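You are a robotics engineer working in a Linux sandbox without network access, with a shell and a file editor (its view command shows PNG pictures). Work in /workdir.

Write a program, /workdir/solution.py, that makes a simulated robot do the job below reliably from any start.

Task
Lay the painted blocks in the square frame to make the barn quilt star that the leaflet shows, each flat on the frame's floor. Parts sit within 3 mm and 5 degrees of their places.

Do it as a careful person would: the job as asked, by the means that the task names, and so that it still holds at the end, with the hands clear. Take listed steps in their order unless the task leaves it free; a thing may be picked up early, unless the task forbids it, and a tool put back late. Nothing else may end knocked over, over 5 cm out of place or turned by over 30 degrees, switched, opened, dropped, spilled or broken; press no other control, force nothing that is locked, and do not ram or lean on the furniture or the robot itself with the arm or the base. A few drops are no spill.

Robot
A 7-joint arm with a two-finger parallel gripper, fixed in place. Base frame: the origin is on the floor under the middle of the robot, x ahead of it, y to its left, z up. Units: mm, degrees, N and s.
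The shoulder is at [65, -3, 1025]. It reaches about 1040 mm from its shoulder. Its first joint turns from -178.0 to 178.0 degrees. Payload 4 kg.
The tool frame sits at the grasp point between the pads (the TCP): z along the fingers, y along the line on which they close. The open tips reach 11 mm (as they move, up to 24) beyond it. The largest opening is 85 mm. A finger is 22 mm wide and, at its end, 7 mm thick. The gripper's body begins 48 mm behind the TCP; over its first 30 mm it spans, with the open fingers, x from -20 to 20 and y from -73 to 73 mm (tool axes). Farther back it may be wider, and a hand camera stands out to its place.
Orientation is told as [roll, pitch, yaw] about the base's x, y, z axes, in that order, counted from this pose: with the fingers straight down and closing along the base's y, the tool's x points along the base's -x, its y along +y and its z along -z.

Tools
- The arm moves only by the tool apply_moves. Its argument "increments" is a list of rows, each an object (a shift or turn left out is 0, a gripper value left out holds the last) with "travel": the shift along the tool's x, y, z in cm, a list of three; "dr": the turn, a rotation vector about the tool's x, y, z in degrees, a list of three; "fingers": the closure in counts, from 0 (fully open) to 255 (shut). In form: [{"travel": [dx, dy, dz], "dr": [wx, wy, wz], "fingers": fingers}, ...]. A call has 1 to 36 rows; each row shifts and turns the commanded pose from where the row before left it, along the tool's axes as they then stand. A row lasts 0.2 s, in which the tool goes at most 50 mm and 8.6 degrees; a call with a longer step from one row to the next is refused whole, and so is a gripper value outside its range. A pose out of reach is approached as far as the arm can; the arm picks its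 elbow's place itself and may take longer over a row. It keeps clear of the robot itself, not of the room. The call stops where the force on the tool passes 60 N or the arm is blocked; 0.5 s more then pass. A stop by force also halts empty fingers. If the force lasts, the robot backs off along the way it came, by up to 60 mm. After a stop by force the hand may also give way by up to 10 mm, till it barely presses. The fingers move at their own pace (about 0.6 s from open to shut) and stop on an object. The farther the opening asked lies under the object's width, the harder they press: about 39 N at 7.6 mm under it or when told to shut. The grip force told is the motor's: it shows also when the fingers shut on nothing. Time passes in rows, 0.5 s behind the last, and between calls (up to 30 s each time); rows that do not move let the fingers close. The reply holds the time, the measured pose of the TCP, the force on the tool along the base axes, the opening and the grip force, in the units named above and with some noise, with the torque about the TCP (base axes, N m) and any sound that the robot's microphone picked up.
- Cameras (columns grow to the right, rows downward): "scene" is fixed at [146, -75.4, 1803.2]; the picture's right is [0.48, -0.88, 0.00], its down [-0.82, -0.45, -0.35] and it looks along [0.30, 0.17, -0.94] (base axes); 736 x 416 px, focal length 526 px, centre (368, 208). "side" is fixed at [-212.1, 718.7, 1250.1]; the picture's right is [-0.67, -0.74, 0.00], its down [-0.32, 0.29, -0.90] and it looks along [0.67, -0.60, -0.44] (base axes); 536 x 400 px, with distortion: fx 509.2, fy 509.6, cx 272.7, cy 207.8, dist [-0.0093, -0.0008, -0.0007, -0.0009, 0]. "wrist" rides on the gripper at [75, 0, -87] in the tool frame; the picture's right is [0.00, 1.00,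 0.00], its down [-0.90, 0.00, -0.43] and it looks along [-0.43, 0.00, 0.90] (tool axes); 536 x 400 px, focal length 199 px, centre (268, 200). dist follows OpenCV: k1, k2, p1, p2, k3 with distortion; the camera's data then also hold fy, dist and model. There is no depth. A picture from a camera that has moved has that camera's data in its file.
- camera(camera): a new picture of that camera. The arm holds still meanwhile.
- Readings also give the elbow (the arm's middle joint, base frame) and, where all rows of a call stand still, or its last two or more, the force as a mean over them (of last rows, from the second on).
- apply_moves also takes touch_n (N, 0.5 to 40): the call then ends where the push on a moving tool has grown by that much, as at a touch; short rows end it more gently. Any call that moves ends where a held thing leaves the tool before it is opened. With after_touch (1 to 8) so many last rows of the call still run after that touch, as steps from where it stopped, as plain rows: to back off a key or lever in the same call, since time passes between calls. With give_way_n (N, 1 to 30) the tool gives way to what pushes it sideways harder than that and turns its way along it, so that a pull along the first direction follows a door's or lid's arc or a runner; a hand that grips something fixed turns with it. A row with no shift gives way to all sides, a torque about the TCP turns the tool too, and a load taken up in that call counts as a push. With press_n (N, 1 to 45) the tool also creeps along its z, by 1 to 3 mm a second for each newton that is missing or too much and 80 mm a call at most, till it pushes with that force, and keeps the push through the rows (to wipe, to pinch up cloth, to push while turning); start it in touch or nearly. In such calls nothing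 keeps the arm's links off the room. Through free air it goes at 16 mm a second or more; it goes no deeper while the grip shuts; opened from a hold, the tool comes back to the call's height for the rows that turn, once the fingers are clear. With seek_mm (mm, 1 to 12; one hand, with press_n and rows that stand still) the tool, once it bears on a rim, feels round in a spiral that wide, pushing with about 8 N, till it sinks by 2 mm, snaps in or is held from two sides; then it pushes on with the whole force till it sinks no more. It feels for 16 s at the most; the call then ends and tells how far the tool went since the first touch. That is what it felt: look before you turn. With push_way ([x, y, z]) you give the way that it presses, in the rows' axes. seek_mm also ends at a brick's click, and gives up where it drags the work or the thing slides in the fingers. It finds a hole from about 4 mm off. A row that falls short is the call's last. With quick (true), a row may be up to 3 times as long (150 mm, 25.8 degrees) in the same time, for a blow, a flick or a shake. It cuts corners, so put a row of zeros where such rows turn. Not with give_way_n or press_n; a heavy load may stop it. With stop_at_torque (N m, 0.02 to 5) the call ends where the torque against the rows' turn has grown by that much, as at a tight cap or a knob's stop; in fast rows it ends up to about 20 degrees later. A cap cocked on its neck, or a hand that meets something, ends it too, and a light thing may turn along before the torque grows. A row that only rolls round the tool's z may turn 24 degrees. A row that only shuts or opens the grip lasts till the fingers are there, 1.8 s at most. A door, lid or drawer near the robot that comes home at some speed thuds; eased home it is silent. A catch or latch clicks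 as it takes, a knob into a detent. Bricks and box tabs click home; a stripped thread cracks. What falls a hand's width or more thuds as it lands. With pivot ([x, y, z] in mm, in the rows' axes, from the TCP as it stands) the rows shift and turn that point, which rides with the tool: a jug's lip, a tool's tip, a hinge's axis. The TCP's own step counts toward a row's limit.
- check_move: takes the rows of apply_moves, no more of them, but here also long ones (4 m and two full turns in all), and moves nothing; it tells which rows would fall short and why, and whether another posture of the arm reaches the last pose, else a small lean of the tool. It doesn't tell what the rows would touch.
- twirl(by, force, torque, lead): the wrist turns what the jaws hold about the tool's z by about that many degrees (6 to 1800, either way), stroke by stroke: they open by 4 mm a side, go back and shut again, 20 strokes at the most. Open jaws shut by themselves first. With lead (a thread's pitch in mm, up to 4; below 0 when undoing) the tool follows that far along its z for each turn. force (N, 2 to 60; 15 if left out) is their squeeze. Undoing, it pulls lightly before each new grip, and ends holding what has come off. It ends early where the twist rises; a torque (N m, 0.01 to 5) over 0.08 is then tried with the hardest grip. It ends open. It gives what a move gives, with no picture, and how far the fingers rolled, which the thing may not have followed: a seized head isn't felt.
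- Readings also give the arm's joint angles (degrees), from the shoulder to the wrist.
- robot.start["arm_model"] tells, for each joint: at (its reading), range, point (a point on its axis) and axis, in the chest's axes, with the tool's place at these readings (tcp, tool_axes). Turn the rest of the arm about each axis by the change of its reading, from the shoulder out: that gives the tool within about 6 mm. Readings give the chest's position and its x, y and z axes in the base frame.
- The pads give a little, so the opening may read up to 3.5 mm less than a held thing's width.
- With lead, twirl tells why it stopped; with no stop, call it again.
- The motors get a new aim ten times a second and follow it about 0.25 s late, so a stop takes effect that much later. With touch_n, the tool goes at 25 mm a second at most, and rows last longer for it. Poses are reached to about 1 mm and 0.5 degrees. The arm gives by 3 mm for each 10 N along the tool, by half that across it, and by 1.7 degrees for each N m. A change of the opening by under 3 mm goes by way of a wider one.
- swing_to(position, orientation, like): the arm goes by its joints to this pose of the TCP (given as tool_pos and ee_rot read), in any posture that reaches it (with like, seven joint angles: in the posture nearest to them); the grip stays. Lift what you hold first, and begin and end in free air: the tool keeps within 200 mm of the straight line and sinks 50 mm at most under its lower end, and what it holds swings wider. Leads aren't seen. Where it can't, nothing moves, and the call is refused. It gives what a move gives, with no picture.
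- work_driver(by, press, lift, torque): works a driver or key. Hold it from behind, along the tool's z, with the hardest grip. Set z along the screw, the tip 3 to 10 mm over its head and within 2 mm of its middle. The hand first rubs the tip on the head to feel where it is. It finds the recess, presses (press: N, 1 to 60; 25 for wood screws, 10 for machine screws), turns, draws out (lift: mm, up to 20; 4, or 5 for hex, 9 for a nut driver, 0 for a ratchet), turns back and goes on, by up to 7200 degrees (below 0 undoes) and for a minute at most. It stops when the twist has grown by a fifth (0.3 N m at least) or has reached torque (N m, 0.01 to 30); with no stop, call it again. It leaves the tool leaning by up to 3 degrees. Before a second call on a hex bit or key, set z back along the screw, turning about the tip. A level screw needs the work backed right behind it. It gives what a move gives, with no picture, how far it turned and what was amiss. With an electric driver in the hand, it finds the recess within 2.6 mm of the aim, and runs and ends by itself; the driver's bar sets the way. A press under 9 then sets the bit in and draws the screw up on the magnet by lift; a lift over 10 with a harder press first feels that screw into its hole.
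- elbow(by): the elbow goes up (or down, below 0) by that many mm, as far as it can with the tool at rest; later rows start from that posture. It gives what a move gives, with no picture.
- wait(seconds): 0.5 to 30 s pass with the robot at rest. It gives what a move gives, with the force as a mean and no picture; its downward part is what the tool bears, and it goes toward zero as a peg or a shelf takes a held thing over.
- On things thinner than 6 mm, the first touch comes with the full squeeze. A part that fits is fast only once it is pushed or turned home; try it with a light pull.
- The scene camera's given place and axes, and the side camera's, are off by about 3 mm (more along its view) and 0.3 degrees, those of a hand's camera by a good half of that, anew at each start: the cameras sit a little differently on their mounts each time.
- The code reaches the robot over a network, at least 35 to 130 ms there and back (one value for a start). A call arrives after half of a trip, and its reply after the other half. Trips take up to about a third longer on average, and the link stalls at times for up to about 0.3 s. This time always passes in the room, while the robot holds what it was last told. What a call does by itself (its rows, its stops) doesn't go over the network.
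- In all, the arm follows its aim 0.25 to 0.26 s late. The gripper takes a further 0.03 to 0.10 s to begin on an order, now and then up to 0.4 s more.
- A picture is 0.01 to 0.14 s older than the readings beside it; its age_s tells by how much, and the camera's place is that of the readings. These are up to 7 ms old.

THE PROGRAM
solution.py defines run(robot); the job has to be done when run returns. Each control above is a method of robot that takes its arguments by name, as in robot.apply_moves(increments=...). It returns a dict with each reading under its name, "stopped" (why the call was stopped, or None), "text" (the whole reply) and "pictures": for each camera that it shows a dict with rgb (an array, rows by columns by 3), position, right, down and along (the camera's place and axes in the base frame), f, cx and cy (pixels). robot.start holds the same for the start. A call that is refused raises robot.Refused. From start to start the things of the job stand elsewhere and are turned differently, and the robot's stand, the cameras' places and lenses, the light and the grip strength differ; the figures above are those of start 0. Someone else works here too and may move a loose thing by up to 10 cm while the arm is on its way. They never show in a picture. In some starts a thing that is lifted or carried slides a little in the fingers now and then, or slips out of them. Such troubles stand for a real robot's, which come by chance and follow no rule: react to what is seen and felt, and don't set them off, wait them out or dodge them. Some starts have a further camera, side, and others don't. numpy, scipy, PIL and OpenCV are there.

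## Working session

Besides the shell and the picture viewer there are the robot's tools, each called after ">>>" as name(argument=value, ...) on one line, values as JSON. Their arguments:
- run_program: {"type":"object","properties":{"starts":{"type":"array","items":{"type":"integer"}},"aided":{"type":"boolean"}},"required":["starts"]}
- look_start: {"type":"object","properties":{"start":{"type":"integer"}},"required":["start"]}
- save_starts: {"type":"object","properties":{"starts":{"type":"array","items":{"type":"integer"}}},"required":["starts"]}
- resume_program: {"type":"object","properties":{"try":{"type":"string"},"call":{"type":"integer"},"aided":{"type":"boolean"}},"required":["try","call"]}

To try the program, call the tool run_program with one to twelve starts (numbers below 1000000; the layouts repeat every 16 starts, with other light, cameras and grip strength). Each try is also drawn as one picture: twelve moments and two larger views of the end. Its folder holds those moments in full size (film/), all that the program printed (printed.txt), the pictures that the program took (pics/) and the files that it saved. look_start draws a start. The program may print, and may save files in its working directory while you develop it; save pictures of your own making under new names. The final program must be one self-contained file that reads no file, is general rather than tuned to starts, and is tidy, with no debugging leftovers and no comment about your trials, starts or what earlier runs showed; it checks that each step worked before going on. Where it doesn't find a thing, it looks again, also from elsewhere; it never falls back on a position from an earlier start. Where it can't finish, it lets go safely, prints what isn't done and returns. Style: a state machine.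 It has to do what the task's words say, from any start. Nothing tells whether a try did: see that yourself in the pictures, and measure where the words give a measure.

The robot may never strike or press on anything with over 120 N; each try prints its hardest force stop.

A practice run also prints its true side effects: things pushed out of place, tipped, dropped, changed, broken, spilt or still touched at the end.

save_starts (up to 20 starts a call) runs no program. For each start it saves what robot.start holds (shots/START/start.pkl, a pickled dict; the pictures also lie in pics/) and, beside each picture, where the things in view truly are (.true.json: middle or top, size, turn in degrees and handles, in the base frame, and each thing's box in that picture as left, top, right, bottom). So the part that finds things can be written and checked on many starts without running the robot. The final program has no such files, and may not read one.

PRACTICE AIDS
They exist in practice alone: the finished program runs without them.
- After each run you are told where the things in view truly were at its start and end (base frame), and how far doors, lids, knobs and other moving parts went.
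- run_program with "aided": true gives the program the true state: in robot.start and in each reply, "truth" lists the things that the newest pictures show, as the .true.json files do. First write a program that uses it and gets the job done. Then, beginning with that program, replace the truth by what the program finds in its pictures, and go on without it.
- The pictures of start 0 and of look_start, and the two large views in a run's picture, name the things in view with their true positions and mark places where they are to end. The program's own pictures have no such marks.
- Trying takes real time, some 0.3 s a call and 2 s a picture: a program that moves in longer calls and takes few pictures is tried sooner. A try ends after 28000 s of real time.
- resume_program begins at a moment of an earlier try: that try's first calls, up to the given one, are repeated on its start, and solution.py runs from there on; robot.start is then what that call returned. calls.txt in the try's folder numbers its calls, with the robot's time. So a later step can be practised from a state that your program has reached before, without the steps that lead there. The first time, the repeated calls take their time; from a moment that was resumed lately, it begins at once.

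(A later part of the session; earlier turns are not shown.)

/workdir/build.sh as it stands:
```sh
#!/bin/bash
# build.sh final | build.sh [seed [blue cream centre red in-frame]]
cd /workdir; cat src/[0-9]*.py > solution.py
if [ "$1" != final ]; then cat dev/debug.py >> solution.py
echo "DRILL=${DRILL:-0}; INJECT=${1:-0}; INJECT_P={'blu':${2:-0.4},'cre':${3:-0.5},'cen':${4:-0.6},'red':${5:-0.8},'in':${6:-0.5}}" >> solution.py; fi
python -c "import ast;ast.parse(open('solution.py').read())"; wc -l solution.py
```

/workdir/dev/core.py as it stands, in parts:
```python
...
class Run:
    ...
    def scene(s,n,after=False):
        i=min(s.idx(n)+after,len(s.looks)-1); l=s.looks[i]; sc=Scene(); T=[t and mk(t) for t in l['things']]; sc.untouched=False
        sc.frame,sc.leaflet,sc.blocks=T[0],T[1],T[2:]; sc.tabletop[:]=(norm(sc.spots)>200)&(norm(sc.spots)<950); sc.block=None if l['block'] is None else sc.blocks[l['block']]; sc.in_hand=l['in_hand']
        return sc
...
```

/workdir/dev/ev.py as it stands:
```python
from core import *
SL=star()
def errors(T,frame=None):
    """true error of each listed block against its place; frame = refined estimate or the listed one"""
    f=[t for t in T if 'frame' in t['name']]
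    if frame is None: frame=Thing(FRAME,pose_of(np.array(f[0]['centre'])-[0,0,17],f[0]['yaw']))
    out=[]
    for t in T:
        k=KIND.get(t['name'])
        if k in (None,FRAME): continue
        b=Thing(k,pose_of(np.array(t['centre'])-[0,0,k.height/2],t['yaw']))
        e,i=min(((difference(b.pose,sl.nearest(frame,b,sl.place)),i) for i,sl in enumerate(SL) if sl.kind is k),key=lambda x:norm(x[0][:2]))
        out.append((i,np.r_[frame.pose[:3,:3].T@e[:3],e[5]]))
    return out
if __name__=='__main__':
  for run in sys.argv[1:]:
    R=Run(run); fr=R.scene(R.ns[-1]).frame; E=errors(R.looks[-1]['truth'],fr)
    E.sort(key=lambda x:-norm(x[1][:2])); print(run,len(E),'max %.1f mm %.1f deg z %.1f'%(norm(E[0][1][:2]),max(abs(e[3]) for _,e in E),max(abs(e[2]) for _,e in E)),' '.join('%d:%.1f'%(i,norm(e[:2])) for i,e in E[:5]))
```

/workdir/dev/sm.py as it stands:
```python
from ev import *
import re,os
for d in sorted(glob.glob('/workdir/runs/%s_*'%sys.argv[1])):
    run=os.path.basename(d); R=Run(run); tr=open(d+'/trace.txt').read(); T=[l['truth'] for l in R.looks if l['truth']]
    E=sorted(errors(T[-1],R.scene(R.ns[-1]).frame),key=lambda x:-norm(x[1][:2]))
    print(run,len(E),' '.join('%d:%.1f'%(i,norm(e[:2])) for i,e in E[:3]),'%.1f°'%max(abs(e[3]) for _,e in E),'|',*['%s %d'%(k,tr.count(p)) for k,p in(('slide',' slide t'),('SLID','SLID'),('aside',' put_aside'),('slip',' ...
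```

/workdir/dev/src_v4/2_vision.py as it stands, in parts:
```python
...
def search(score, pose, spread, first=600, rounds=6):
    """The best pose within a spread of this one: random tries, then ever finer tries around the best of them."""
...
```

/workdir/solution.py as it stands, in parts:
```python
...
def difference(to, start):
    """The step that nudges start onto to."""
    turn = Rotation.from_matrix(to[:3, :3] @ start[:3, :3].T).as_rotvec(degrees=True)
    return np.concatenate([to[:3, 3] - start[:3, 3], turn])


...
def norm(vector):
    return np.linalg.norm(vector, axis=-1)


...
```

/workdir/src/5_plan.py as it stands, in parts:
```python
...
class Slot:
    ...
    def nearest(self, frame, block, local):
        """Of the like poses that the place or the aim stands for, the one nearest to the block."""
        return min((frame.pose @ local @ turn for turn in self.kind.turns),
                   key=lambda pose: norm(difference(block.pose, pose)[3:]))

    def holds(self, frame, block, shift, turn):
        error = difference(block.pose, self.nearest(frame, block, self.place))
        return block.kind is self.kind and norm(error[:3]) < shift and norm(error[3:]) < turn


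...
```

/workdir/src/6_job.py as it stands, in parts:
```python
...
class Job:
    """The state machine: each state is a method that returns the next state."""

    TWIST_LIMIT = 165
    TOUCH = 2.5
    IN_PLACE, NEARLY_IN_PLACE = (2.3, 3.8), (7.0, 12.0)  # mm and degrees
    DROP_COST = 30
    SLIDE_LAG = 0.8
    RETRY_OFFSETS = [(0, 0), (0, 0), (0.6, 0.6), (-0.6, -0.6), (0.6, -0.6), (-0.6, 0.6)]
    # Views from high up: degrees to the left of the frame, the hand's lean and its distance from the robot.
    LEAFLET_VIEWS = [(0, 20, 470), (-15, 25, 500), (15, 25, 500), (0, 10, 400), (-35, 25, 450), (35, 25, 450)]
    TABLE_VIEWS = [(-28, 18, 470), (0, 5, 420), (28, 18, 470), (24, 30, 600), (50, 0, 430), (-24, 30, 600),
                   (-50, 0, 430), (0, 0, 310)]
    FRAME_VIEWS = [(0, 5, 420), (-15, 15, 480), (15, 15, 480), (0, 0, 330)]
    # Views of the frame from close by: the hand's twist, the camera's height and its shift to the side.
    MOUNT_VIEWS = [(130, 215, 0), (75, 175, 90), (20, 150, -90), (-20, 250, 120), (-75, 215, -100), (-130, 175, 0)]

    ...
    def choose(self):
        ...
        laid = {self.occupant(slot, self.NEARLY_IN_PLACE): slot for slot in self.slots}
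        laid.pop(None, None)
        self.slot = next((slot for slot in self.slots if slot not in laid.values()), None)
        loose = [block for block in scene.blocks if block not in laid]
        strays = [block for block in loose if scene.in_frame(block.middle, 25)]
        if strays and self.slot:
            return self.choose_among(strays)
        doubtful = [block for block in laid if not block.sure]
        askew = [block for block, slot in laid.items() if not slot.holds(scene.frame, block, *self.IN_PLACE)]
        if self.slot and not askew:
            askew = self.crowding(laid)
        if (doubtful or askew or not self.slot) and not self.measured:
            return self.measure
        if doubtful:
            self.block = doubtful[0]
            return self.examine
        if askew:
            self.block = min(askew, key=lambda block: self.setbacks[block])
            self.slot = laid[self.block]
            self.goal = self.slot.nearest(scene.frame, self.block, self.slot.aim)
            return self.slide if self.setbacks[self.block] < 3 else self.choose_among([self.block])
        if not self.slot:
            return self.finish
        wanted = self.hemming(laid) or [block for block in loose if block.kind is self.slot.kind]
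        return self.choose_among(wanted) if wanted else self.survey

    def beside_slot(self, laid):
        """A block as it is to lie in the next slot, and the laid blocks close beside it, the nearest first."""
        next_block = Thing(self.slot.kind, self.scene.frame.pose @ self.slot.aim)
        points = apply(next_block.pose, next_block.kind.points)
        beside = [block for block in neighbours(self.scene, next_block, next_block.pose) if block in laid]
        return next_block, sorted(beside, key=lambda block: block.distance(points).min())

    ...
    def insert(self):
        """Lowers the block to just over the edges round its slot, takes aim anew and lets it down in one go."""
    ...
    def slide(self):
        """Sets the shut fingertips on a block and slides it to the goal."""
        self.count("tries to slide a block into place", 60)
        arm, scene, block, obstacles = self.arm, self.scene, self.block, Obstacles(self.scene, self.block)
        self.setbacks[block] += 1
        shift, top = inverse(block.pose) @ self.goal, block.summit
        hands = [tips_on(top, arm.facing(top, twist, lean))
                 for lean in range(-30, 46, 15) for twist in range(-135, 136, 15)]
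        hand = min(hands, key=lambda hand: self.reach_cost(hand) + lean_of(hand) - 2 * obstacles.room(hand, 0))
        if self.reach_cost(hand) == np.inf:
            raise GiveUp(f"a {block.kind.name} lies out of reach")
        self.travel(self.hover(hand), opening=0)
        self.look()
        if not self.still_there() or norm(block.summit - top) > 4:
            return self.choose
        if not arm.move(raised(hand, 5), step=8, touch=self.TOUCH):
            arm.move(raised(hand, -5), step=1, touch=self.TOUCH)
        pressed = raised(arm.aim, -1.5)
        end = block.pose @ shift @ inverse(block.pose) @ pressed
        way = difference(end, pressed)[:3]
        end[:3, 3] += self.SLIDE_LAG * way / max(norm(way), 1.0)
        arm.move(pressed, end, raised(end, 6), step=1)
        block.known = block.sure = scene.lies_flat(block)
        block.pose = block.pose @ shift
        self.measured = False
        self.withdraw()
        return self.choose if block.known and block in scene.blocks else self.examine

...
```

```bash
cd /workdir && python - <<'E'
import glob,re
for f in sorted(glob.glob('runs/02[0-6]*/trace.txt')):
    L=[l for l in open(f) if re.search(r' (measured|PLACED|slide t|release t|make_room)',l)]
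    for i,l in enumerate(L):
        if ' slide t' in l and i and 'measured' in L[i-1]:
            g=lambda s:' '.join(re.findall(r'\d+:\[[^\]]*\]',s)[:2])
            aft=L[i+1].split('PLACED')[-1].split(']')[0]+']' if 'PLACED' in L[i+1] else '-'
            m=g(L[i+2]) if i+2<len(L) and 'measured' in L[i+2] else ''
            print(f[5:17],L[i-1].split()[2],g(L[i-1]),'->',aft,'|',m)
E
```

```text
021_start102 11 9:[-1.9 0.3 1.2] 5:[-1.8 0.2 0.5] ->  5 [0.2 0.9 0.1] | 
021_start102 15 9:[-1.8 0.4 1.0] 13:[-1.7 -0.6 0.3] ->  7 [0.8 -2.5 0.1] | 9:[-1.9 0.1 1.4] 13:[-1.8 -0.6 0.4]
021_start107 13 6:[1.4 -1.2 1.7] 10:[1.2 0.4 0.5] ->  6 [-1.3 -0.9 0.5] | 
021_start107 16 15:[-0.0 1.6 0.4] 13:[0.2 -0.3 -2.3] ->  4 [0.8 -1.2 -0.3] | 15:[-0.1 1.5 0.4] 13:[0.2 -0.2 -2.4]
021_start107 16 15:[-0.1 1.5 0.4] 13:[0.2 -0.2 -2.4] ->  4 [0.9 -1.0 -0.1] | 
021_start107 16 13:[0.1 -0.4 -2.6] 15:[-0.1 1.4 0.4] ->  3 [0.9 -0.9 0.1] | 
021_start113 2 1:[1.1 -3.4 -3.1] 0:[0.1 0.1 0.1] ->  1 [-0.8 0.2 -0.4] | 
022_start101 13 6:[-0.7 -1.7 0.7] 12:[-1.3 -0.6 -0.3] ->  6 [-0.4 -0.4 0.1] | 12:[-1.7 -0.3 -0.3] 6:[-0.7 -1.4 1.2]
022_start101 13 12:[-1.7 -0.3 -0.3] 6:[-0.7 -1.4 1.2] ->  6 [-0.4 0.4 -0.1] | 
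022_start103 9 0:[-2.1 -5.7 7.8] 6:[-0.6 1.0 0.1] ->  0 [0.7 -0.1 1.8] | 
022_start106 13 5:[2.4 0.8 0.0] 11:[1.8 1.3 -0.3] ->  5 [-0.0 0.8 0.0] | 
022_start106 15 13:[2.3 0.8 -0.2] 8:[1.8 0.2 1.0] ->  13 [-0.5 -1.2 -0.1] | 
022_start106 16 8:[1.8 0.2 1.1] 13:[-0.6 -1.4 -0.1] ->  8 [-0.2 0.1 0.6] | 
022_start108 9 8:[1.8 -1.8 -3.7] 1:[-0.7 0.7 0.3] ->  8 [0.0 -0.4 -1.8] | 
022_start108 11 4:[0.4 -2.0 -0.7] 9:[1.1 -1.1 -0.5] ->  5 [0.9 0.0 -0.1] | 
022_start108 7 4:[0.5 -2.6 -0.0] 9:[2.5 0.4 -2.3] ->  4 [0.7 -1.4 -0.1] | 9:[1.8 0.6 -1.0] 7:[1.1 -0.5 0.1]
022_start108 15 5:[-0.6 1.8 0.3] 12:[-1.6 1.0 -0.1] ->  12 [-0.5 -0.3 -0.3] | 5:[0.2 1.6 0.3] 13:[-1.8 -1.1 -0.2]
022_start108 15 5:[0.2 1.6 0.3] 13:[-1.8 -1.1 -0.2] ->  13 [-0.3 2.8 0.7] | 13:[0.4 3.2 0.7] 10:[0.8 1.6 -0.1]
022_start108 15 13:[0.4 3.2 0.7] 10:[0.8 1.6 -0.1] ->  13 [-0.9 -0.7 0.1] | 
022_start108 16 12:[-1.8 1.7 0.1] 6:[-1.5 0.7 0.3] ->  12 [-0.7 -1.2 -0.1] | 
022_start108 15 13:[-2.5 -1.6 -0.3] 5:[0.2 1.8 0.1] ->  13 [-0.6 0.1 -0.2] | 12:[-1.9 0.6 -0.1] 10:[0.7 1.4 -0.1]
022_start108 15 12:[-1.9 0.6 -0.1] 10:[0.7 1.4 -0.1] ->  12 [-1.1 -2.1 -1.0] | 10:[0.7 1.6 -0.2] 11:[-0.9 1.1 0.5]
022_start108 15 10:[0.7 1.6 -0.2] 11:[-0.9 1.1 0.5] ->  12 [-0.4 0.6 -0.7] | 12:[-0.3 1.8 0.2] 10:[0.7 1.5 -0.2]
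022_start110 10 4:[0.6 -2.0 -0.2] 9:[-0.4 1.4 0.4] ->  5 [0.1 0.3 -0.4] | 4:[0.6 -2.2 -0.2] 9:[-0.4 1.4 0.3]
022_start110 16 4:[0.6 -2.1 -0.0] 14:[-1.4 0.5 2.0] ->  4 [0.3 -0.5 -0.1] | 14:[-1.3 0.7 1.8] 13:[0.6 -1.2 0.5]
022_start110 16 14:[-1.3 0.7 1.8] 13:[0.6 -1.2 0.5] ->  3 [0.8 -0.6 -0.2] | 
022_start111 13 6:[-0.7 -2.0 0.3] 11:[-0.4 -1.6 0.1] ->  6 [-0.2 1.4 0.0] | 
022_start111 14 6:[-1.3 2.1 -0.1] 13:[-0.9 1.7 0.3] ->  6 [0.2 -0.0 -0.3] | 10:[0.7 -1.5 1.1] 11:[-0.4 -1.5 -0.0]
022_start111 14 10:[0.7 -1.5 1.1] 11:[-0.4 -1.5 -0.0] ->  2 [-0.3 0.2 0.3] | 8:[0.1 -1.6 -0.3] 10:[0.7 -1.4 0.8]
022_start111 14 8:[0.1 -1.6 -0.3] 10:[0.7 -1.4 0.8] ->  8 [0.4 0.3 -0.4] | 
022_start112 8 7:[-2.0 3.1 5.0] 2:[-0.5 -0.7 -0.2] ->  7 [-0.1 0.2 1.4] | 
022_start115 11 5:[-2.6 0.8 0.1] 10:[-1.5 -1.1 -0.4] ->  5 [0.2 0.4 0.1] | 
022_start115 15 7:[1.4 0.5 1.0] 10:[-1.4 -0.6 -0.1] ->  7 [1.0 -2.1 0.0] | 10:[-1.3 -0.8 -0.3] 6:[-1.2 0.7 0.3]
023_start100 14 5:[2.3 0.8 -0.2] 8:[-0.3 -2.0 1.1] ->  5 [-0.5 0.6 -0.3] | 8:[-0.2 -2.0 1.0] 10:[1.3 -1.3 0.1]
023_start100 14 8:[-0.2 -2.0 1.0] 10:[1.3 -1.3 0.1] ->  8 [0.3 -0.5 0.9] | 
023_start105 15 10:[0.4 -1.3 -0.6] 8:[0.2 -1.3 -0.1] ->  8 [0.6 0.5 -0.3] | 
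023_start114 17 7:[-1.8 -1.5 0.0] 1:[-1.1 1.0 0.2] ->  7 [0.1 -0.9 0.2] | 4:[0.9 1.4 -0.1] 1:[-1.2 0.9 -0.1]
023_start129 13 6:[-0.5 -1.6 0.7] 12:[-1.5 0.5 0.6] ->  6 [-1.9 -1.4 0.0] | 12:[-1.5 0.6 0.6] 11:[-0.2 1.5 -0.1]
023_start136 15 7:[1.1 1.5 1.7] 13:[-0.3 -1.6 0.4] ->  7 [0.5 -2.8 -0.1] | 9:[0.5 -1.4 -0.4] 13:[0.1 -1.4 0.4]
024_start201 17 16:[-0.6 2.9 0.9] 4:[0.8 1.7 -0.1] ->  16 [0.8 -1.2 -0.2] | 4:[0.8 1.6 0.1] 14:[-1.7 -0.6 0.3]
024_start203 9 4:[-0.2 1.5 0.2] 7:[-1.5 -0.1 0.3] ->  4 [0.6 -0.2 -0.0] | 
024_start203 14 6:[0.6 2.0 -0.0] 9:[1.1 1.6 -0.2] ->  7 [-1.0 -1.2 0.1] | 
024_start204 16 15:[0.1 2.8 -0.2] 8:[-0.1 1.9 0.2] ->  15 [-0.4 -1.5 0.1] | 
024_start207 13 12:[-2.4 -0.5 -0.1] 6:[-1.0 -2.2 0.3] ->  6 [-0.8 -0.2 0.2] | 12:[-2.1 0.3 0.2] 6:[-1.1 -0.9 0.2]
024_start209 10 7:[1.4 -0.3 0.2] 4:[0.4 -1.1 -0.3] ->  5 [0.7 0.2 0.1] | 
024_start209 17 15:[-0.6 3.3 0.4] 8:[-0.3 1.8 0.4] ->  15 [-0.1 -1.6 0.1] | 8:[-0.4 1.9 0.4] 6:[-0.8 1.2 -0.0]
024_start211 8 7:[0.4 3.0 0.6] 4:[0.5 -1.1 0.1] ->  7 [0.8 -1.0 0.2] | 
026_start103 8 7:[0.2 2.9 1.1] 4:[0.6 2.2 0.0] ->  7 [0.9 -0.9 0.1] | 
026_start103 9 4:[0.4 2.5 0.3] 8:[-1.0 -1.3 0.1] ->  4 [0.6 0.3 -0.0] | 
026_start103 16 7:[-2.4 -1.1 -0.0] 15:[-1.7 -0.3 -1.3] ->  7 [-0.5 -2.7 -0.2] | 7:[-1.3 -1.2 -0.1] 11:[-0.6 -1.7 -0.3]
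026_start136 15 5:[0.9 1.2 -0.4] 6:[-1.0 0.9 -0.1] ->  7 [-0.1 -1.7 -0.2] | 
```

```bash
cd /workdir && cat > /tmp/e5.py <<'E'
import sys; sys.path.insert(0,'dev'); from ed import sub
f='src/6_job.py'
sub(f,'''    IN_PLACE, NEARLY_IN_PLACE = (2.3, 3.8), (7.0, 12.0)  # mm and degrees
''','''    WELL_IN_PLACE, IN_PLACE, NEARLY_IN_PLACE = (1.9, 3.0), (2.3, 3.8), (7.0, 12.0)  # mm and degrees
''')
sub(f,'''if not slot.holds(scene.frame, block, *self.IN_PLACE)]
''','''if not slot.holds(scene.frame, block, *self.limits(block))]
''')
sub(f,'''            self.slot = laid[self.block]
            self.goal = self.slot.nearest(scene.frame, self.block, self.slot.aim)
''','''            slot = laid[self.block]
            self.slot, self.goal = slot, slot.nearest(scene.frame, self.block, slot.aim if self.slot else slot.place)
''')
sub(f,'''    def beside_slot(self, laid):''','''    def limits(self, block):
        """How far off a laid block may be. In the complete star, one that is close to the limit is slid once."""
        return self.IN_PLACE if self.slot or self.setbacks[block] else self.WELL_IN_PLACE

    def beside_slot(self, laid):''')
E
python /tmp/e5.py; awk 'length>120' src/*.py; ./build.sh
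```

```text
2059 solution.py
```

>>> run_program(starts=[212,213,214,215,216,217,218,219], aided=true)

```text
start 212: the program ran to its end; ended at 636 s after 427 calls; force stops 0; side effects: none; picture: runs/027_start212/film.png
truly, at the start (base frame, mm): square quilt frame middle [446.0, 64.0, 757.0], turned -86.0 degrees; blue square block middle [324.0, -376.0, 749.0], turned 68.0 degrees; large cream triangle middle [685.0, -247.0, 749.0], turned 80.0 degrees; small red triangle middle [451.0, -177.0, 755.0], turned 175.0 degrees; small red triangle middle [628.0, 110.0, 755.0], turned -107.0 degrees; blue square block middle [323.0, 585.0, 749.0], turned -164.0 degrees; large cream triangle middle [373.0, -276.0, 749.0], turned 95.0 degrees; small red triangle middle [517.0, -290.0, 755.0], turned 178.0 degrees; small red triangle middle [574.0, -126.0, 755.0], turned 129.0 degrees; blue square block middle [298.0, 283.0, 749.0], turned 116.0 degrees; large cream triangle middle [666.0, 457.0, 749.0], turned -155.0 degrees; small red triangle middle [665.0, 347.0, 755.0], turned -52.0 degrees; small red triangle middle [397.0, 441.0, 755.0], turned -116.0 degrees; blue square block middle [280.0, 106.0, 749.0], turned 98.0 degrees; large cream triangle middle [478.0, 262.0, 749.0], turned -112.0 degrees; small red triangle middle [388.0, 291.0, 755.0], turned -81.0 degrees
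truly, at the end (base frame, mm): square quilt frame middle [469.0, 44.0, 757.0], turned -86.0 degrees; blue square block middle [406.0, -29.0, 776.0], turned 94.0 degrees; large cream triangle middle [400.0, 40.0, 776.0], turned -86.0 degrees; small red triangle middle [430.0, 98.0, 782.0], turned 139.0 degrees; small red triangle middle [523.0, 82.0, 782.0], turned 49.0 degrees; blue square block middle [541.0, -19.0, 776.0], turned -176.0 degrees; large cream triangle middle [464.0, 112.0, 776.0], turned -176.0 degrees; small red triangle middle [414.0, 7.0, 782.0], turned -131.0 degrees; small red triangle middle [498.0, 103.0, 782.0], turned -131.0 degrees; blue square block middle [396.0, 107.0, 776.0], turned 94.0 degrees; large cream triangle middle [473.0, -24.0, 776.0], turned 4.0 degrees; small red triangle middle [439.0, -15.0, 782.0], turned 49.0 degrees; small red triangle middle [505.0, -10.0, 782.0], turned -41.0 degrees; blue square block middle [532.0, 117.0, 776.0], turned 94.0 degrees; large cream triangle middle [537.0, 49.0, 776.0], turned 94.0 degrees; small red triangle middle [408.0, 74.0, 782.0], turned -41.0 degrees
The star is laid.

start 213: the program ran to its end; ended at 633 s after 425 calls; force stops 0; side effects: none; picture: runs/027_start213/film.png
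truly, at the start (base frame, mm): square quilt frame middle [546.0, 90.0, 757.0], turned -88.0 degrees; blue square block middle [558.0, -191.0, 749.0], turned 165.0 degrees; large cream triangle middle [415.0, -272.0, 749.0], turned -118.0 degrees; small red triangle middle [660.0, -86.0, 755.0], turned 139.0 degrees; small red triangle middle [379.0, 56.0, 755.0], turned -122.0 degrees; blue square block middle [366.0, 536.0, 749.0], turned 63.0 degrees; large cream triangle middle [533.0, -101.0, 749.0], turned -90.0 degrees; small red triangle middle [618.0, -270.0, 755.0], turned -105.0 degrees; small red triangle middle [762.0, -206.0, 755.0], turned 150.0 degrees; blue square block middle [380.0, 377.0, 749.0], turned -138.0 degrees; large cream triangle middle [569.0, 388.0, 749.0], turned 2.0 degrees; small red triangle middle [527.0, 268.0, 755.0], turned 104.0 degrees; small red triangle middle [770.0, 487.0, 755.0], turned -138.0 degrees; blue square block middle [383.0, 275.0, 749.0], turned -94.0 degrees; large cream triangle middle [368.0, 144.0, 749.0], turned -176.0 degrees; small red triangle middle [662.0, 352.0, 755.0], turned 151.0 degrees
truly, at the end (base frame, mm): square quilt frame middle [546.0, 90.0, 757.0], turned -88.0 degrees; blue square block middle [475.0, 155.0, 776.0], turned -178.0 degrees; large cream triangle middle [548.0, 21.0, 776.0], turned 2.0 degrees; small red triangle middle [510.0, 145.0, 782.0], turned 138.0 degrees; small red triangle middle [601.0, 125.0, 782.0], turned 46.0 degrees; blue square block middle [617.0, 25.0, 776.0], turned 2.0 degrees; large cream triangle middle [544.0, 158.0, 776.0], turned -178.0 degrees; small red triangle middle [514.0, 31.0, 782.0], turned 47.0 degrees; small red triangle middle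 [580.0, 35.0, 782.0], turned -42.0 degrees; blue square block middle [481.0, 19.0, 776.0], turned -178.0 degrees; large cream triangle middle [478.0, 87.0, 776.0], turned -88.0 degrees; small red triangle middle [578.0, 148.0, 782.0], turned -133.0 degrees; small red triangle middle [605.0, 59.0, 782.0], turned 137.0 degrees; blue square block middle [612.0, 160.0, 776.0], turned -88.0 degrees; large cream triangle middle [614.0, 93.0, 776.0], turned 92.0 degrees; small red triangle middle [490.0, 54.0, 782.0], turned -132.0 degrees
The star is laid.

start 214: the program ran to its end; ended at 662 s after 422 calls; force stops 0; side effects: none; picture: runs/027_start214/film.png
truly, at the start (base frame, mm): square quilt frame middle [402.0, 57.0, 757.0], turned -88.0 degrees; blue square block middle [328.0, -276.0, 749.0], turned -99.0 degrees; large cream triangle middle [551.0, -349.0, 749.0], turned -128.0 degrees; small red triangle middle [567.0, -185.0, 755.0], turned 95.0 degrees; small red triangle middle [592.0, 102.0, 755.0], turned -62.0 degrees; blue square block middle [661.0, 323.0, 749.0], turned -158.0 degrees; large cream triangle middle [455.0, -107.0, 749.0], turned 0.0 degrees; small red triangle middle [662.0, 28.0, 755.0], turned 107.0 degrees; small red triangle middle [352.0, -383.0, 755.0], turned -123.0 degrees; blue square block middle [374.0, 248.0, 749.0], turned 28.0 degrees; large cream triangle middle [527.0, 246.0, 749.0], turned -164.0 degrees; small red triangle middle [468.0, 563.0, 755.0], turned -29.0 degrees; small red triangle middle [627.0, 416.0, 755.0], turned -43.0 degrees; blue square block middle [362.0, 493.0, 749.0], turned 112.0 degrees; large cream triangle middle [395.0, 404.0, 749.0], turned -45.0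 degrees; small red triangle middle [533.0, 431.0, 755.0], turned -119.0 degrees
truly, at the end (base frame, mm): square quilt frame middle [402.0, 57.0, 757.0], turned -88.0 degrees; blue square block middle [332.0, 122.0, 776.0], turned -88.0 degrees; large cream triangle middle [406.0, -10.0, 776.0], turned 2.0 degrees; small red triangle middle [366.0, 113.0, 782.0], turned 138.0 degrees; small red triangle middle [458.0, 91.0, 782.0], turned 46.0 degrees; blue square block middle [337.0, -14.0, 776.0], turned 92.0 degrees; large cream triangle middle [471.0, 59.0, 776.0], turned 92.0 degrees; small red triangle middle [433.0, 114.0, 782.0], turned -133.0 degrees; small red triangle middle [438.0, 2.0, 782.0], turned -43.0 degrees; blue square block middle [468.0, 127.0, 776.0], turned 2.0 degrees; large cream triangle middle [400.0, 125.0, 776.0], turned -178.0 degrees; small red triangle middle [461.0, 24.0, 782.0], turned 137.0 degrees; small red triangle middle [370.0, -2.0, 782.0], turned 47.0 degrees; blue square block middle [472.0, -9.0, 776.0], turned 92.0 degrees; large cream triangle middle [334.0, 53.0, 776.0], turned -88.0 degrees; small red triangle middle [346.0, 21.0, 782.0], turned -133.0 degrees
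The star is laid.

start 215: the program ran to its end; ended at 854 s after 548 calls; force stops 0; side effects: none; picture: runs/027_start215/film.png
truly, at the start (base frame, mm): square quilt frame middle [445.0, 17.0, 757.0], turned -178.0 degrees; blue square block middle [718.0, -338.0, 749.0], turned 61.0 degrees; large cream triangle middle [297.0, -405.0, 749.0], turned 77.0 degrees; small red triangle middle [402.0, -345.0, 755.0], turned -124.0 degrees; small red triangle middle [309.0, -295.0, 755.0], turned -136.0 degrees; blue square block middle [525.0, 406.0, 749.0], turned -33.0 degrees; large cream triangle middle [426.0, -457.0, 749.0], turned 29.0 degrees; small red triangle middle [361.0, -178.0, 755.0], turned 48.0 degrees; small red triangle middle [275.0, -89.0, 755.0], turned 48.0 degrees; blue square block middle [387.0, 266.0, 749.0], turned 21.0 degrees; large cream triangle middle [289.0, 151.0, 749.0], turned -95.0 degrees; small red triangle middle [480.0, 270.0, 755.0], turned -96.0 degrees; small red triangle middle [480.0, 189.0, 755.0], turned -120.0 degrees; blue square block middle [333.0, 376.0, 749.0], turned -30.0 degrees; large cream triangle middle [576.0, 184.0, 749.0], turned 166.0 degrees; small red triangle middle [673.0, 335.0, 755.0], turned 41.0 degrees
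truly, at the end (base frame, mm): square quilt frame middle [445.0, 17.0, 757.0], turned -178.0 degrees; blue square block middle [515.0, -49.0, 776.0], turned 92.0 degrees; large cream triangle middle [442.0, 85.0, 776.0], turned -178.0 degrees; small red triangle middle [413.0, -42.0, 782.0], turned 47.0 degrees; small red triangle middle [389.0, -19.0, 782.0], turned -132.0 degrees; blue square block middle [379.0, -54.0, 776.0], turned -88.0 degrees; large cream triangle middle [376.0, 14.0, 776.0], turned -88.0 degrees; small red triangle middle [410.0, 72.0, 782.0], turned 138.0 degrees; small red triangle middle [475.0, 75.0, 782.0], turned -133.0 degrees; blue square block middle [509.0, 87.0, 776.0], turned 2.0 degrees; large cream triangle middle [447.0, -52.0, 776.0], turned -178.0 degrees; small red triangle middle [386.0, 47.0, 782.0], turned -43.0 degrees; small red triangle middle [500.0, 51.0, 782.0], turned 47.0 degrees; blue square block middle [375.0, 82.0, 776.0], turned -88.0 degrees; large cream triangle middle [513.0, 19.0, 776.0], turned 92.0 degrees; small red triangle middle [480.0, -40.0, 782.0], turned -43.0 degrees
The star is laid.

start 216: the program ran to its end; ended at 864 s after 548 calls; force stops 0; side effects: none; picture: runs/027_start216/film.png
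truly, at the start (base frame, mm): square quilt frame middle [479.0, 392.0, 757.0], turned 47.0 degrees; blue square block middle [589.0, -4.0, 749.0], turned -147.0 degrees; large cream triangle middle [650.0, 143.0, 749.0], turned 121.0 degrees; small red triangle middle [391.0, 152.0, 755.0], turned 117.0 degrees; small red triangle middle [693.0, 242.0, 755.0], turned -103.0 degrees; blue square block middle [158.0, 451.0, 749.0], turned 107.0 degrees; large cream triangle middle [746.0, 328.0, 749.0], turned -51.0 degrees; small red triangle middle [600.0, 229.0, 755.0], turned -36.0 degrees; small red triangle middle [676.0, 405.0, 755.0], turned 142.0 degrees; blue square block middle [158.0, 714.0, 749.0], turned -96.0 degrees; large cream triangle middle [123.0, 550.0, 749.0], turned 32.0 degrees; small red triangle middle [213.0, 779.0, 755.0], turned -79.0 degrees; small red triangle middle [286.0, 692.0, 755.0], turned -96.0 degrees; blue square block middle [352.0, 261.0, 749.0], turned -171.0 degrees; large cream triangle middle [350.0, 583.0, 749.0], turned -4.0 degrees; small red triangle middle [269.0, 421.0, 755.0], turned 95.0 degrees
truly, at the end (base frame, mm): square quilt frame middle [479.0, 392.0, 757.0], turned 47.0 degrees; blue square block middle [482.0, 296.0, 776.0], turned -43.0 degrees; large cream triangle middle [429.0, 438.0, 776.0], turned -133.0 degrees; small red triangle middle [416.0, 373.0, 782.0], turned 2.0 degrees; small red triangle middle [465.0, 327.0, 782.0], turned -88.0 degrees; blue square block middle [383.0, 389.0, 776.0], turned 47.0 degrees; large cream triangle middle [528.0, 344.0, 776.0], turned 47.0 degrees; small red triangle middle [460.0, 456.0, 782.0], turned -88.0 degrees; small red triangle middle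 [495.0, 456.0, 782.0], turned 91.0 degrees; blue square block middle [575.0, 394.0, 776.0], turned -133.0 degrees; large cream triangle middle [432.0, 342.0, 776.0], turned -43.0 degrees; small red triangle middle [541.0, 411.0, 782.0], turned -178.0 degrees; small red triangle middle [543.0, 378.0, 782.0], turned 3.0 degrees; blue square block middle [476.0, 488.0, 776.0], turned -133.0 degrees; large cream triangle middle [526.0, 442.0, 776.0], turned 137.0 degrees; small red triangle middle [414.0, 406.0, 782.0], turned -178.0 degrees
The star is laid.

start 217: the program ran to its end; ended at 671 s after 456 calls; force stops 0; side effects: none; picture: runs/027_start217/film.png
truly, at the start (base frame, mm): square quilt frame middle [501.0, 113.0, 757.0], turned -179.0 degrees; blue square block middle [281.0, -184.0, 749.0], turned 135.0 degrees; large cream triangle middle [431.0, -192.0, 749.0], turned -10.0 degrees; small red triangle middle [492.0, -56.0, 755.0], turned 59.0 degrees; small red triangle middle [331.0, 84.0, 755.0], turned 124.0 degrees; blue square block middle [560.0, 467.0, 749.0], turned 121.0 degrees; large cream triangle middle [534.0, -152.0, 749.0], turned 70.0 degrees; small red triangle middle [615.0, -67.0, 755.0], turned -1.0 degrees; small red triangle middle [603.0, -249.0, 755.0], turned -26.0 degrees; blue square block middle [369.0, 351.0, 749.0], turned -153.0 degrees; large cream triangle middle [379.0, 512.0, 749.0], turned 87.0 degrees; small red triangle middle [658.0, 545.0, 755.0], turned -167.0 degrees; small red triangle middle [692.0, 428.0, 755.0], turned -154.0 degrees; blue square block middle [344.0, 260.0, 749.0], turned 167.0 degrees; large cream triangle middle [477.0, 275.0, 749.0], turned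 -167.0 degrees; small red triangle middle [589.0, 299.0, 755.0], turned 106.0 degrees
truly, at the end (base frame, mm): square quilt frame middle [501.0, 113.0, 757.0], turned -179.0 degrees; blue square block middle [570.0, 45.0, 776.0], turned -179.0 degrees; large cream triangle middle [501.0, 44.0, 776.0], turned 1.0 degrees; small red triangle middle [558.0, 147.0, 782.0], turned 45.0 degrees; small red triangle middle [534.0, 170.0, 782.0], turned -135.0 degrees; blue square block middle [434.0, 44.0, 776.0], turned 90.0 degrees; large cream triangle middle [500.0, 181.0, 776.0], turned -179.0 degrees; small red triangle middle [445.0, 145.0, 782.0], turned -44.0 degrees; small red triangle middle [469.0, 56.0, 782.0], turned 46.0 degrees; blue square block middle [433.0, 180.0, 776.0], turned -179.0 degrees; large cream triangle middle [433.0, 113.0, 776.0], turned -89.0 degrees; small red triangle middle [559.0, 80.0, 782.0], turned 136.0 degrees; small red triangle middle [536.0, 56.0, 782.0], turned -44.0 degrees; blue square block middle [568.0, 182.0, 776.0], turned 91.0 degrees; large cream triangle middle [570.0, 115.0, 776.0], turned 90.0 degrees; small red triangle middle [466.0, 169.0, 782.0], turned 136.0 degrees
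The star is laid.

start 218: the program ran to its end; ended at 841 s after 544 calls; force stops 0; side effects: none; picture: runs/027_start218/film.png
truly, at the start (base frame, mm): square quilt frame middle [372.0, 427.0, 757.0], turned -125.0 degrees; blue square block middle [540.0, 333.0, 749.0], turned 53.0 degrees; large cream triangle middle [596.0, 166.0, 749.0], turned 71.0 degrees; small red triangle middle [611.0, 287.0, 755.0], turned -123.0 degrees; small red triangle middle [304.0, 254.0, 755.0], turned -44.0 degrees; blue square block middle [13.0, 457.0, 749.0], turned -138.0 degrees; large cream triangle middle [516.0, 26.0, 749.0], turned 18.0 degrees; small red triangle middle [669.0, 105.0, 755.0], turned -132.0 degrees; small red triangle middle [488.0, 268.0, 755.0], turned 165.0 degrees; blue square block middle [223.0, 305.0, 749.0], turned -95.0 degrees; large cream triangle middle [297.0, 620.0, 749.0], turned 70.0 degrees; small red triangle middle [257.0, 826.0, 755.0], turned 106.0 degrees; small red triangle middle [231.0, 560.0, 755.0], turned 115.0 degrees; blue square block middle [-37.0, 734.0, 749.0], turned 178.0 degrees; large cream triangle middle [63.0, 590.0, 749.0], turned 113.0 degrees; small red triangle middle [213.0, 658.0, 755.0], turned 56.0 degrees
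truly, at the end (base frame, mm): square quilt frame middle [372.0, 427.0, 757.0], turned -125.0 degrees; blue square block middle [277.0, 410.0, 776.0], turned 55.0 degrees; large cream triangle middle [316.0, 466.0, 776.0], turned -125.0 degrees; small red triangle middle [311.0, 398.0, 782.0], turned 10.0 degrees; small red triangle middle [377.0, 494.0, 782.0], turned 100.0 degrees; blue square block middle [389.0, 332.0, 776.0], turned -125.0 degrees; large cream triangle middle [428.0, 388.0, 776.0], turned 55.0 degrees; small red triangle middle [399.0, 367.0, 782.0], turned 99.0 degrees; small red triangle middle [306.0, 432.0, 782.0], turned -170.0 degrees; blue square block middle [355.0, 521.0, 776.0], turned -125.0 degrees; large cream triangle middle [411.0, 483.0, 776.0], turned 145.0 degrees; small red triangle middle [431.0, 454.0, 782.0], turned -171.0 degrees; small red triangle middle [344.0, 487.0, 782.0], turned -80.0 degrees; blue square block middle [467.0, 444.0, 776.0], turned 145.0 degrees; large cream triangle middle [332.0, 371.0, 776.0], turned -35.0 degrees; small red triangle middle [366.0, 361.0, 782.0], turned -80.0 degrees
The star is laid.

start 219: the program ran to its end; ended at 609 s after 416 calls; force stops 0; side effects: none; picture: runs/027_start219/film.png
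truly, at the start (base frame, mm): square quilt frame middle [515.0, -14.0, 757.0], turned -91.0 degrees; blue square block middle [579.0, -165.0, 749.0], turned -92.0 degrees; large cream triangle middle [427.0, -478.0, 749.0], turned 136.0 degrees; small red triangle middle [631.0, -317.0, 755.0], turned 128.0 degrees; small red triangle middle [337.0, -345.0, 755.0], turned 173.0 degrees; blue square block middle [393.0, 521.0, 749.0], turned -76.0 degrees; large cream triangle middle [483.0, -214.0, 749.0], turned -81.0 degrees; small red triangle middle [523.0, -418.0, 755.0], turned -1.0 degrees; small red triangle middle [515.0, -320.0, 755.0], turned -65.0 degrees; blue square block middle [335.0, 133.0, 749.0], turned -163.0 degrees; large cream triangle middle [335.0, 385.0, 749.0], turned -2.0 degrees; small red triangle middle [684.0, 359.0, 755.0], turned 81.0 degrees; small red triangle middle [547.0, 145.0, 755.0], turned -32.0 degrees; blue square block middle [358.0, 213.0, 749.0], turned -126.0 degrees; large cream triangle middle [449.0, 191.0, 749.0], turned 76.0 degrees; small red triangle middle [568.0, 344.0, 755.0], turned -180.0 degrees
truly, at the end (base frame, mm): square quilt frame middle [515.0, -14.0, 757.0], turned -91.0 degrees; blue square block middle [449.0, 56.0, 776.0], turned -1.0 degrees; large cream triangle middle [584.0, -15.0, 776.0], turned 89.0 degrees; small red triangle middle [481.0, -69.0, 782.0], turned 44.0 degrees; small red triangle middle [572.0, -48.0, 782.0], turned 134.0 degrees; blue square block middle [585.0, 53.0, 776.0], turned -91.0 degrees; large cream triangle middle [517.0, 55.0, 776.0], turned 179.0 degrees; small red triangle middle [574.0, 19.0, 782.0], turned 43.0 degrees; small red triangle middle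 [458.0, -46.0, 782.0], turned -136.0 degrees; blue square block middle [446.0, -80.0, 776.0], turned 179.0 degrees; large cream triangle middle [514.0, -82.0, 776.0], turned -1.0 degrees; small red triangle middle [551.0, 42.0, 782.0], turned -136.0 degrees; small red triangle middle [482.0, 44.0, 782.0], turned 134.0 degrees; blue square block middle [582.0, -83.0, 776.0], turned 179.0 degrees; large cream triangle middle [447.0, -12.0, 776.0], turned -91.0 degrees; small red triangle middle [548.0, -72.0, 782.0], turned -46.0 degrees
The star is laid.
```

```bash
cd /workdir/dev; python sm.py 027; for s in 212 213 214 215 216 217 218 219; do grep -E "measured 17| slide t" ../runs/027_start$s/trace.txt | tail -3 | cut -c1-120; done
```

```text
027_start212 15 12:2.0 6:1.3 0:1.2 0.1° | slide 1 ins 19 meas 3 | 614
027_start213 15 15:1.8 16:1.4 14:1.4 1.1° | slide 1 aside 1 ins 18 meas 3 | 609
027_start214 15 11:1.7 6:1.6 7:1.5 1.1° | slide 1 ins 18 meas 2 | 608
027_start215 15 10:1.6 15:1.4 12:1.3 179.8° | slide 3 SLID 2 aside 3 slip 1 ins 19 exam 2 meas 4 lost 1 new 2 | 792
027_start216 15 9:2.0 7:1.9 3:1.5 1.1° | slide 1 SLID 1 aside 1 slip 1 ins 21 exam 5 meas 4 lost 9 new 14 | 811
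027_start217 15 4:2.0 6:1.4 7:1.4 0.6° | aside 2 ins 17 exam 1 meas 3 lost 2 new 1 | 639
027_start218 15 9:2.1 12:1.7 3:1.4 1.1° | slide 4 aside 1 ins 19 meas 10 | 782
027_start219 15 15:1.5 9:1.3 13:1.1 0.9° | ins 18 meas 3 lost 1 | 586
368 slide t539 crea [475.3 -23.4 767.0 3.0 0.0]
426    measured 17 worst 12:[-1.4 0.9 -0.0] 6:[-1.3 0.9 0.2] 16:[-1.4 -0.5 -0.9]
408    measured 17 worst 15:[1.3 -1.4 -0.3] 14:[-1.3 -0.4 -0.0] 8:[-1.2 -0.4 0.3]
408 slide t593 red  [583.2 33.3 767.1 -43.2 0.0]
424    measured 17 worst 15:[-1.3 0.5 0.4] 8:[-1.2 -0.4 0.4] 7:[-0.4 -1.2 -0.4]
405    measured 17 worst 7:[-1.9 -1.1 0.3] 6:[-1.1 -1.1 -0.0] 14:[-1.2 -0.7 0.0]
405 slide t619 crea [402.8 -12.4 767.1 2.3 0.0]
421    measured 17 worst 6:[-1.2 -1.4 0.1] 14:[-1.1 -0.9 0.1] 7:[1.2 0.6 0.2]
531    measured 17 worst 9:[1.0 1.9 0.1] 7:[-0.4 -1.2 0.0] 6:[-1.2 -0.0 -0.1]
531 slide t816 red  [501.0 54.1 767.2 47.3 0.0]
547    measured 17 worst 9:[-1.2 -0.9 0.0] 7:[-0.5 -1.2 -0.1] 14:[-0.7 -1.0 0.6]
390 slide t620 cent [477.9 390.2 767.0 -43.1 0.0]
547    measured 17 worst 7:[-1.3 -0.8 0.3] 13:[-0.4 -1.2 -0.4] 16:[-0.7 1.0 0.2]
455    measured 17 worst 4:[0.9 1.4 -0.1] 11:[-1.4 -0.7 0.3] 2:[-1.0 -0.8 -0.1]
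527    measured 17 worst 16:[2.4 -0.7 -0.8] 9:[1.4 0.8 -0.4] 1:[-1.1 1.2 0.0]
527 slide t803 red  [433.5 455.2 767.0 -170.6 0.0]
543    measured 17 worst 3:[1.0 -1.1 0.1] 2:[-1.1 -0.9 0.0] 6:[-1.2 0.6 0.1]
415    measured 17 worst 5:[0.3 1.3 0.0] 1:[-1.1 0.7 -0.4] 2:[-0.9 -0.7 -0.1]
```

```bash
cd /workdir && cat > /tmp/e6.py <<'E'
import sys; sys.path.insert(0,'dev'); from ed import sub
f='src/6_job.py'
sub(f,'''    SLIDE_LAG = 0.8
''','')
sub(f,'''        way = difference(end, pressed)[:3]
        end[:3, 3] += self.SLIDE_LAG * way / max(norm(way), 1.0)
''','')
E
python /tmp/e6.py; ./build.sh final; python - <<'E'
import ast,re,collections
src=open('/workdir/solution.py').read(); t=ast.parse(src)
names=collections.Counter(re.findall(r'[A-Za-z_][A-Za-z_0-9]*',src))
defs=[n.name for n in ast.walk(t) if isinstance(n,(ast.FunctionDef,ast.ClassDef))]+[x.id for n in ast.walk(t) if isinstance(n,ast.Assign) for tg in n.targets for x in ast.walk(tg) if isinstance(x,ast.Name)]+[x.attr for n in ast.walk(t) if isinstance(n,ast.Assign) for tg in n.targets for x in ast.walk(tg) if isinstance(x,ast.Attribute)]
print('used once:',sorted({d for d in defs if names[d]<2}))
for fn in ast.walk(t):
    if isinstance(fn,ast.FunctionDef):
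        st={x.id for x in ast.walk(fn) if isinstance(x,ast.Name) and isinstance(x.ctx,ast.Store)}|{a.arg for a in fn.args.args}
        ld={x.id for x in ast.walk(fn) if isinstance(x,ast.Name) and isinstance(x.ctx,ast.Load)}
        if st-ld-{'_','self'}: print(fn.name,st-ld)
E
grep -n -i -E "open\(|pickle|truth|debug|trial|start [0-9]" solution.py; sed -n '/def slide/,/def recover_from_slip/p' solution.py
```

```text
1944 solution.py
used once: []
    def slide(self):
        """Sets the shut fingertips on a block and slides it to the goal."""
        self.count("tries to slide a block into place", 60)
        arm, scene, block, obstacles = self.arm, self.scene, self.block, Obstacles(self.scene, self.block)
        self.setbacks[block] += 1
        shift, top = inverse(block.pose) @ self.goal, block.summit
        hands = [tips_on(top, arm.facing(top, twist, lean))
                 for lean in range(-30, 46, 15) for twist in range(-135, 136, 15)]
        hand = min(hands, key=lambda hand: self.reach_cost(hand) + lean_of(hand) - 2 * obstacles.room(hand, 0))
        if self.reach_cost(hand) == np.inf:
            raise GiveUp(f"a {block.kind.name} lies out of reach")
        self.travel(self.hover(hand), opening=0)
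        self.look()
        if not self.still_there() or norm(block.summit - top) > 4:
            return self.choose
        if not arm.move(raised(hand, 5), step=8, touch=self.TOUCH):
            arm.move(raised(hand, -5), step=1, touch=self.TOUCH)
        pressed = raised(arm.aim, -1.5)
        end = block.pose @ shift @ inverse(block.pose) @ pressed
        arm.move(pressed, end, raised(end, 6), step=1)
        block.known = block.sure = scene.lies_flat(block)
        block.pose = block.pose @ shift
        self.measured = False
        self.withdraw()
        return self.choose if block.known and block in scene.blocks else self.examine

    def make_room(self):
        """Frees a block that the fingers cannot get round: lifts a neighbour away, or slides it toward the open."""
        scene, block = self.scene, self.block
        bottom = apply(block.pose, block.kind.corners)[:, 2].min()
        if bottom < scene.flattened(block.pose)[2, 3] + 12 or self.setbacks[block] > 2:
            beside = sorted(neighbours(scene, block, block.pose), key=lambda other: other.distance(block.middle))
            if any(other.sure and self.plan(other, False) < np.inf for other in beside):
                return self.approach
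        obstacles = Obstacles(scene, block)
        points = np.vstack([obstacles.points, obstacles.leaflet])
        borders = np.vstack([points[points[:, 2] > bottom + 3, :2], scene.table_outline()])

        def openness(way):
            middle = block.middle + way
            awkward = max(abs(self.arm.bearing(middle)[1] - 500) - 220, 0)
            return min(norm(borders - middle[:2]).min(), 80) - awkward

        self.block = block
        self.goal = shifted(block.pose, max((20 * heading(angle) for angle in range(0, 360, 30)), key=openness))
        return self.slide

    def recover_from_slip(self):
```

```bash
cd /workdir && cp -r src dev/src_v5 && ./build.sh 7 0.2 0.2 0.35 0.3 0.6
```

```text
2056 solution.py
```

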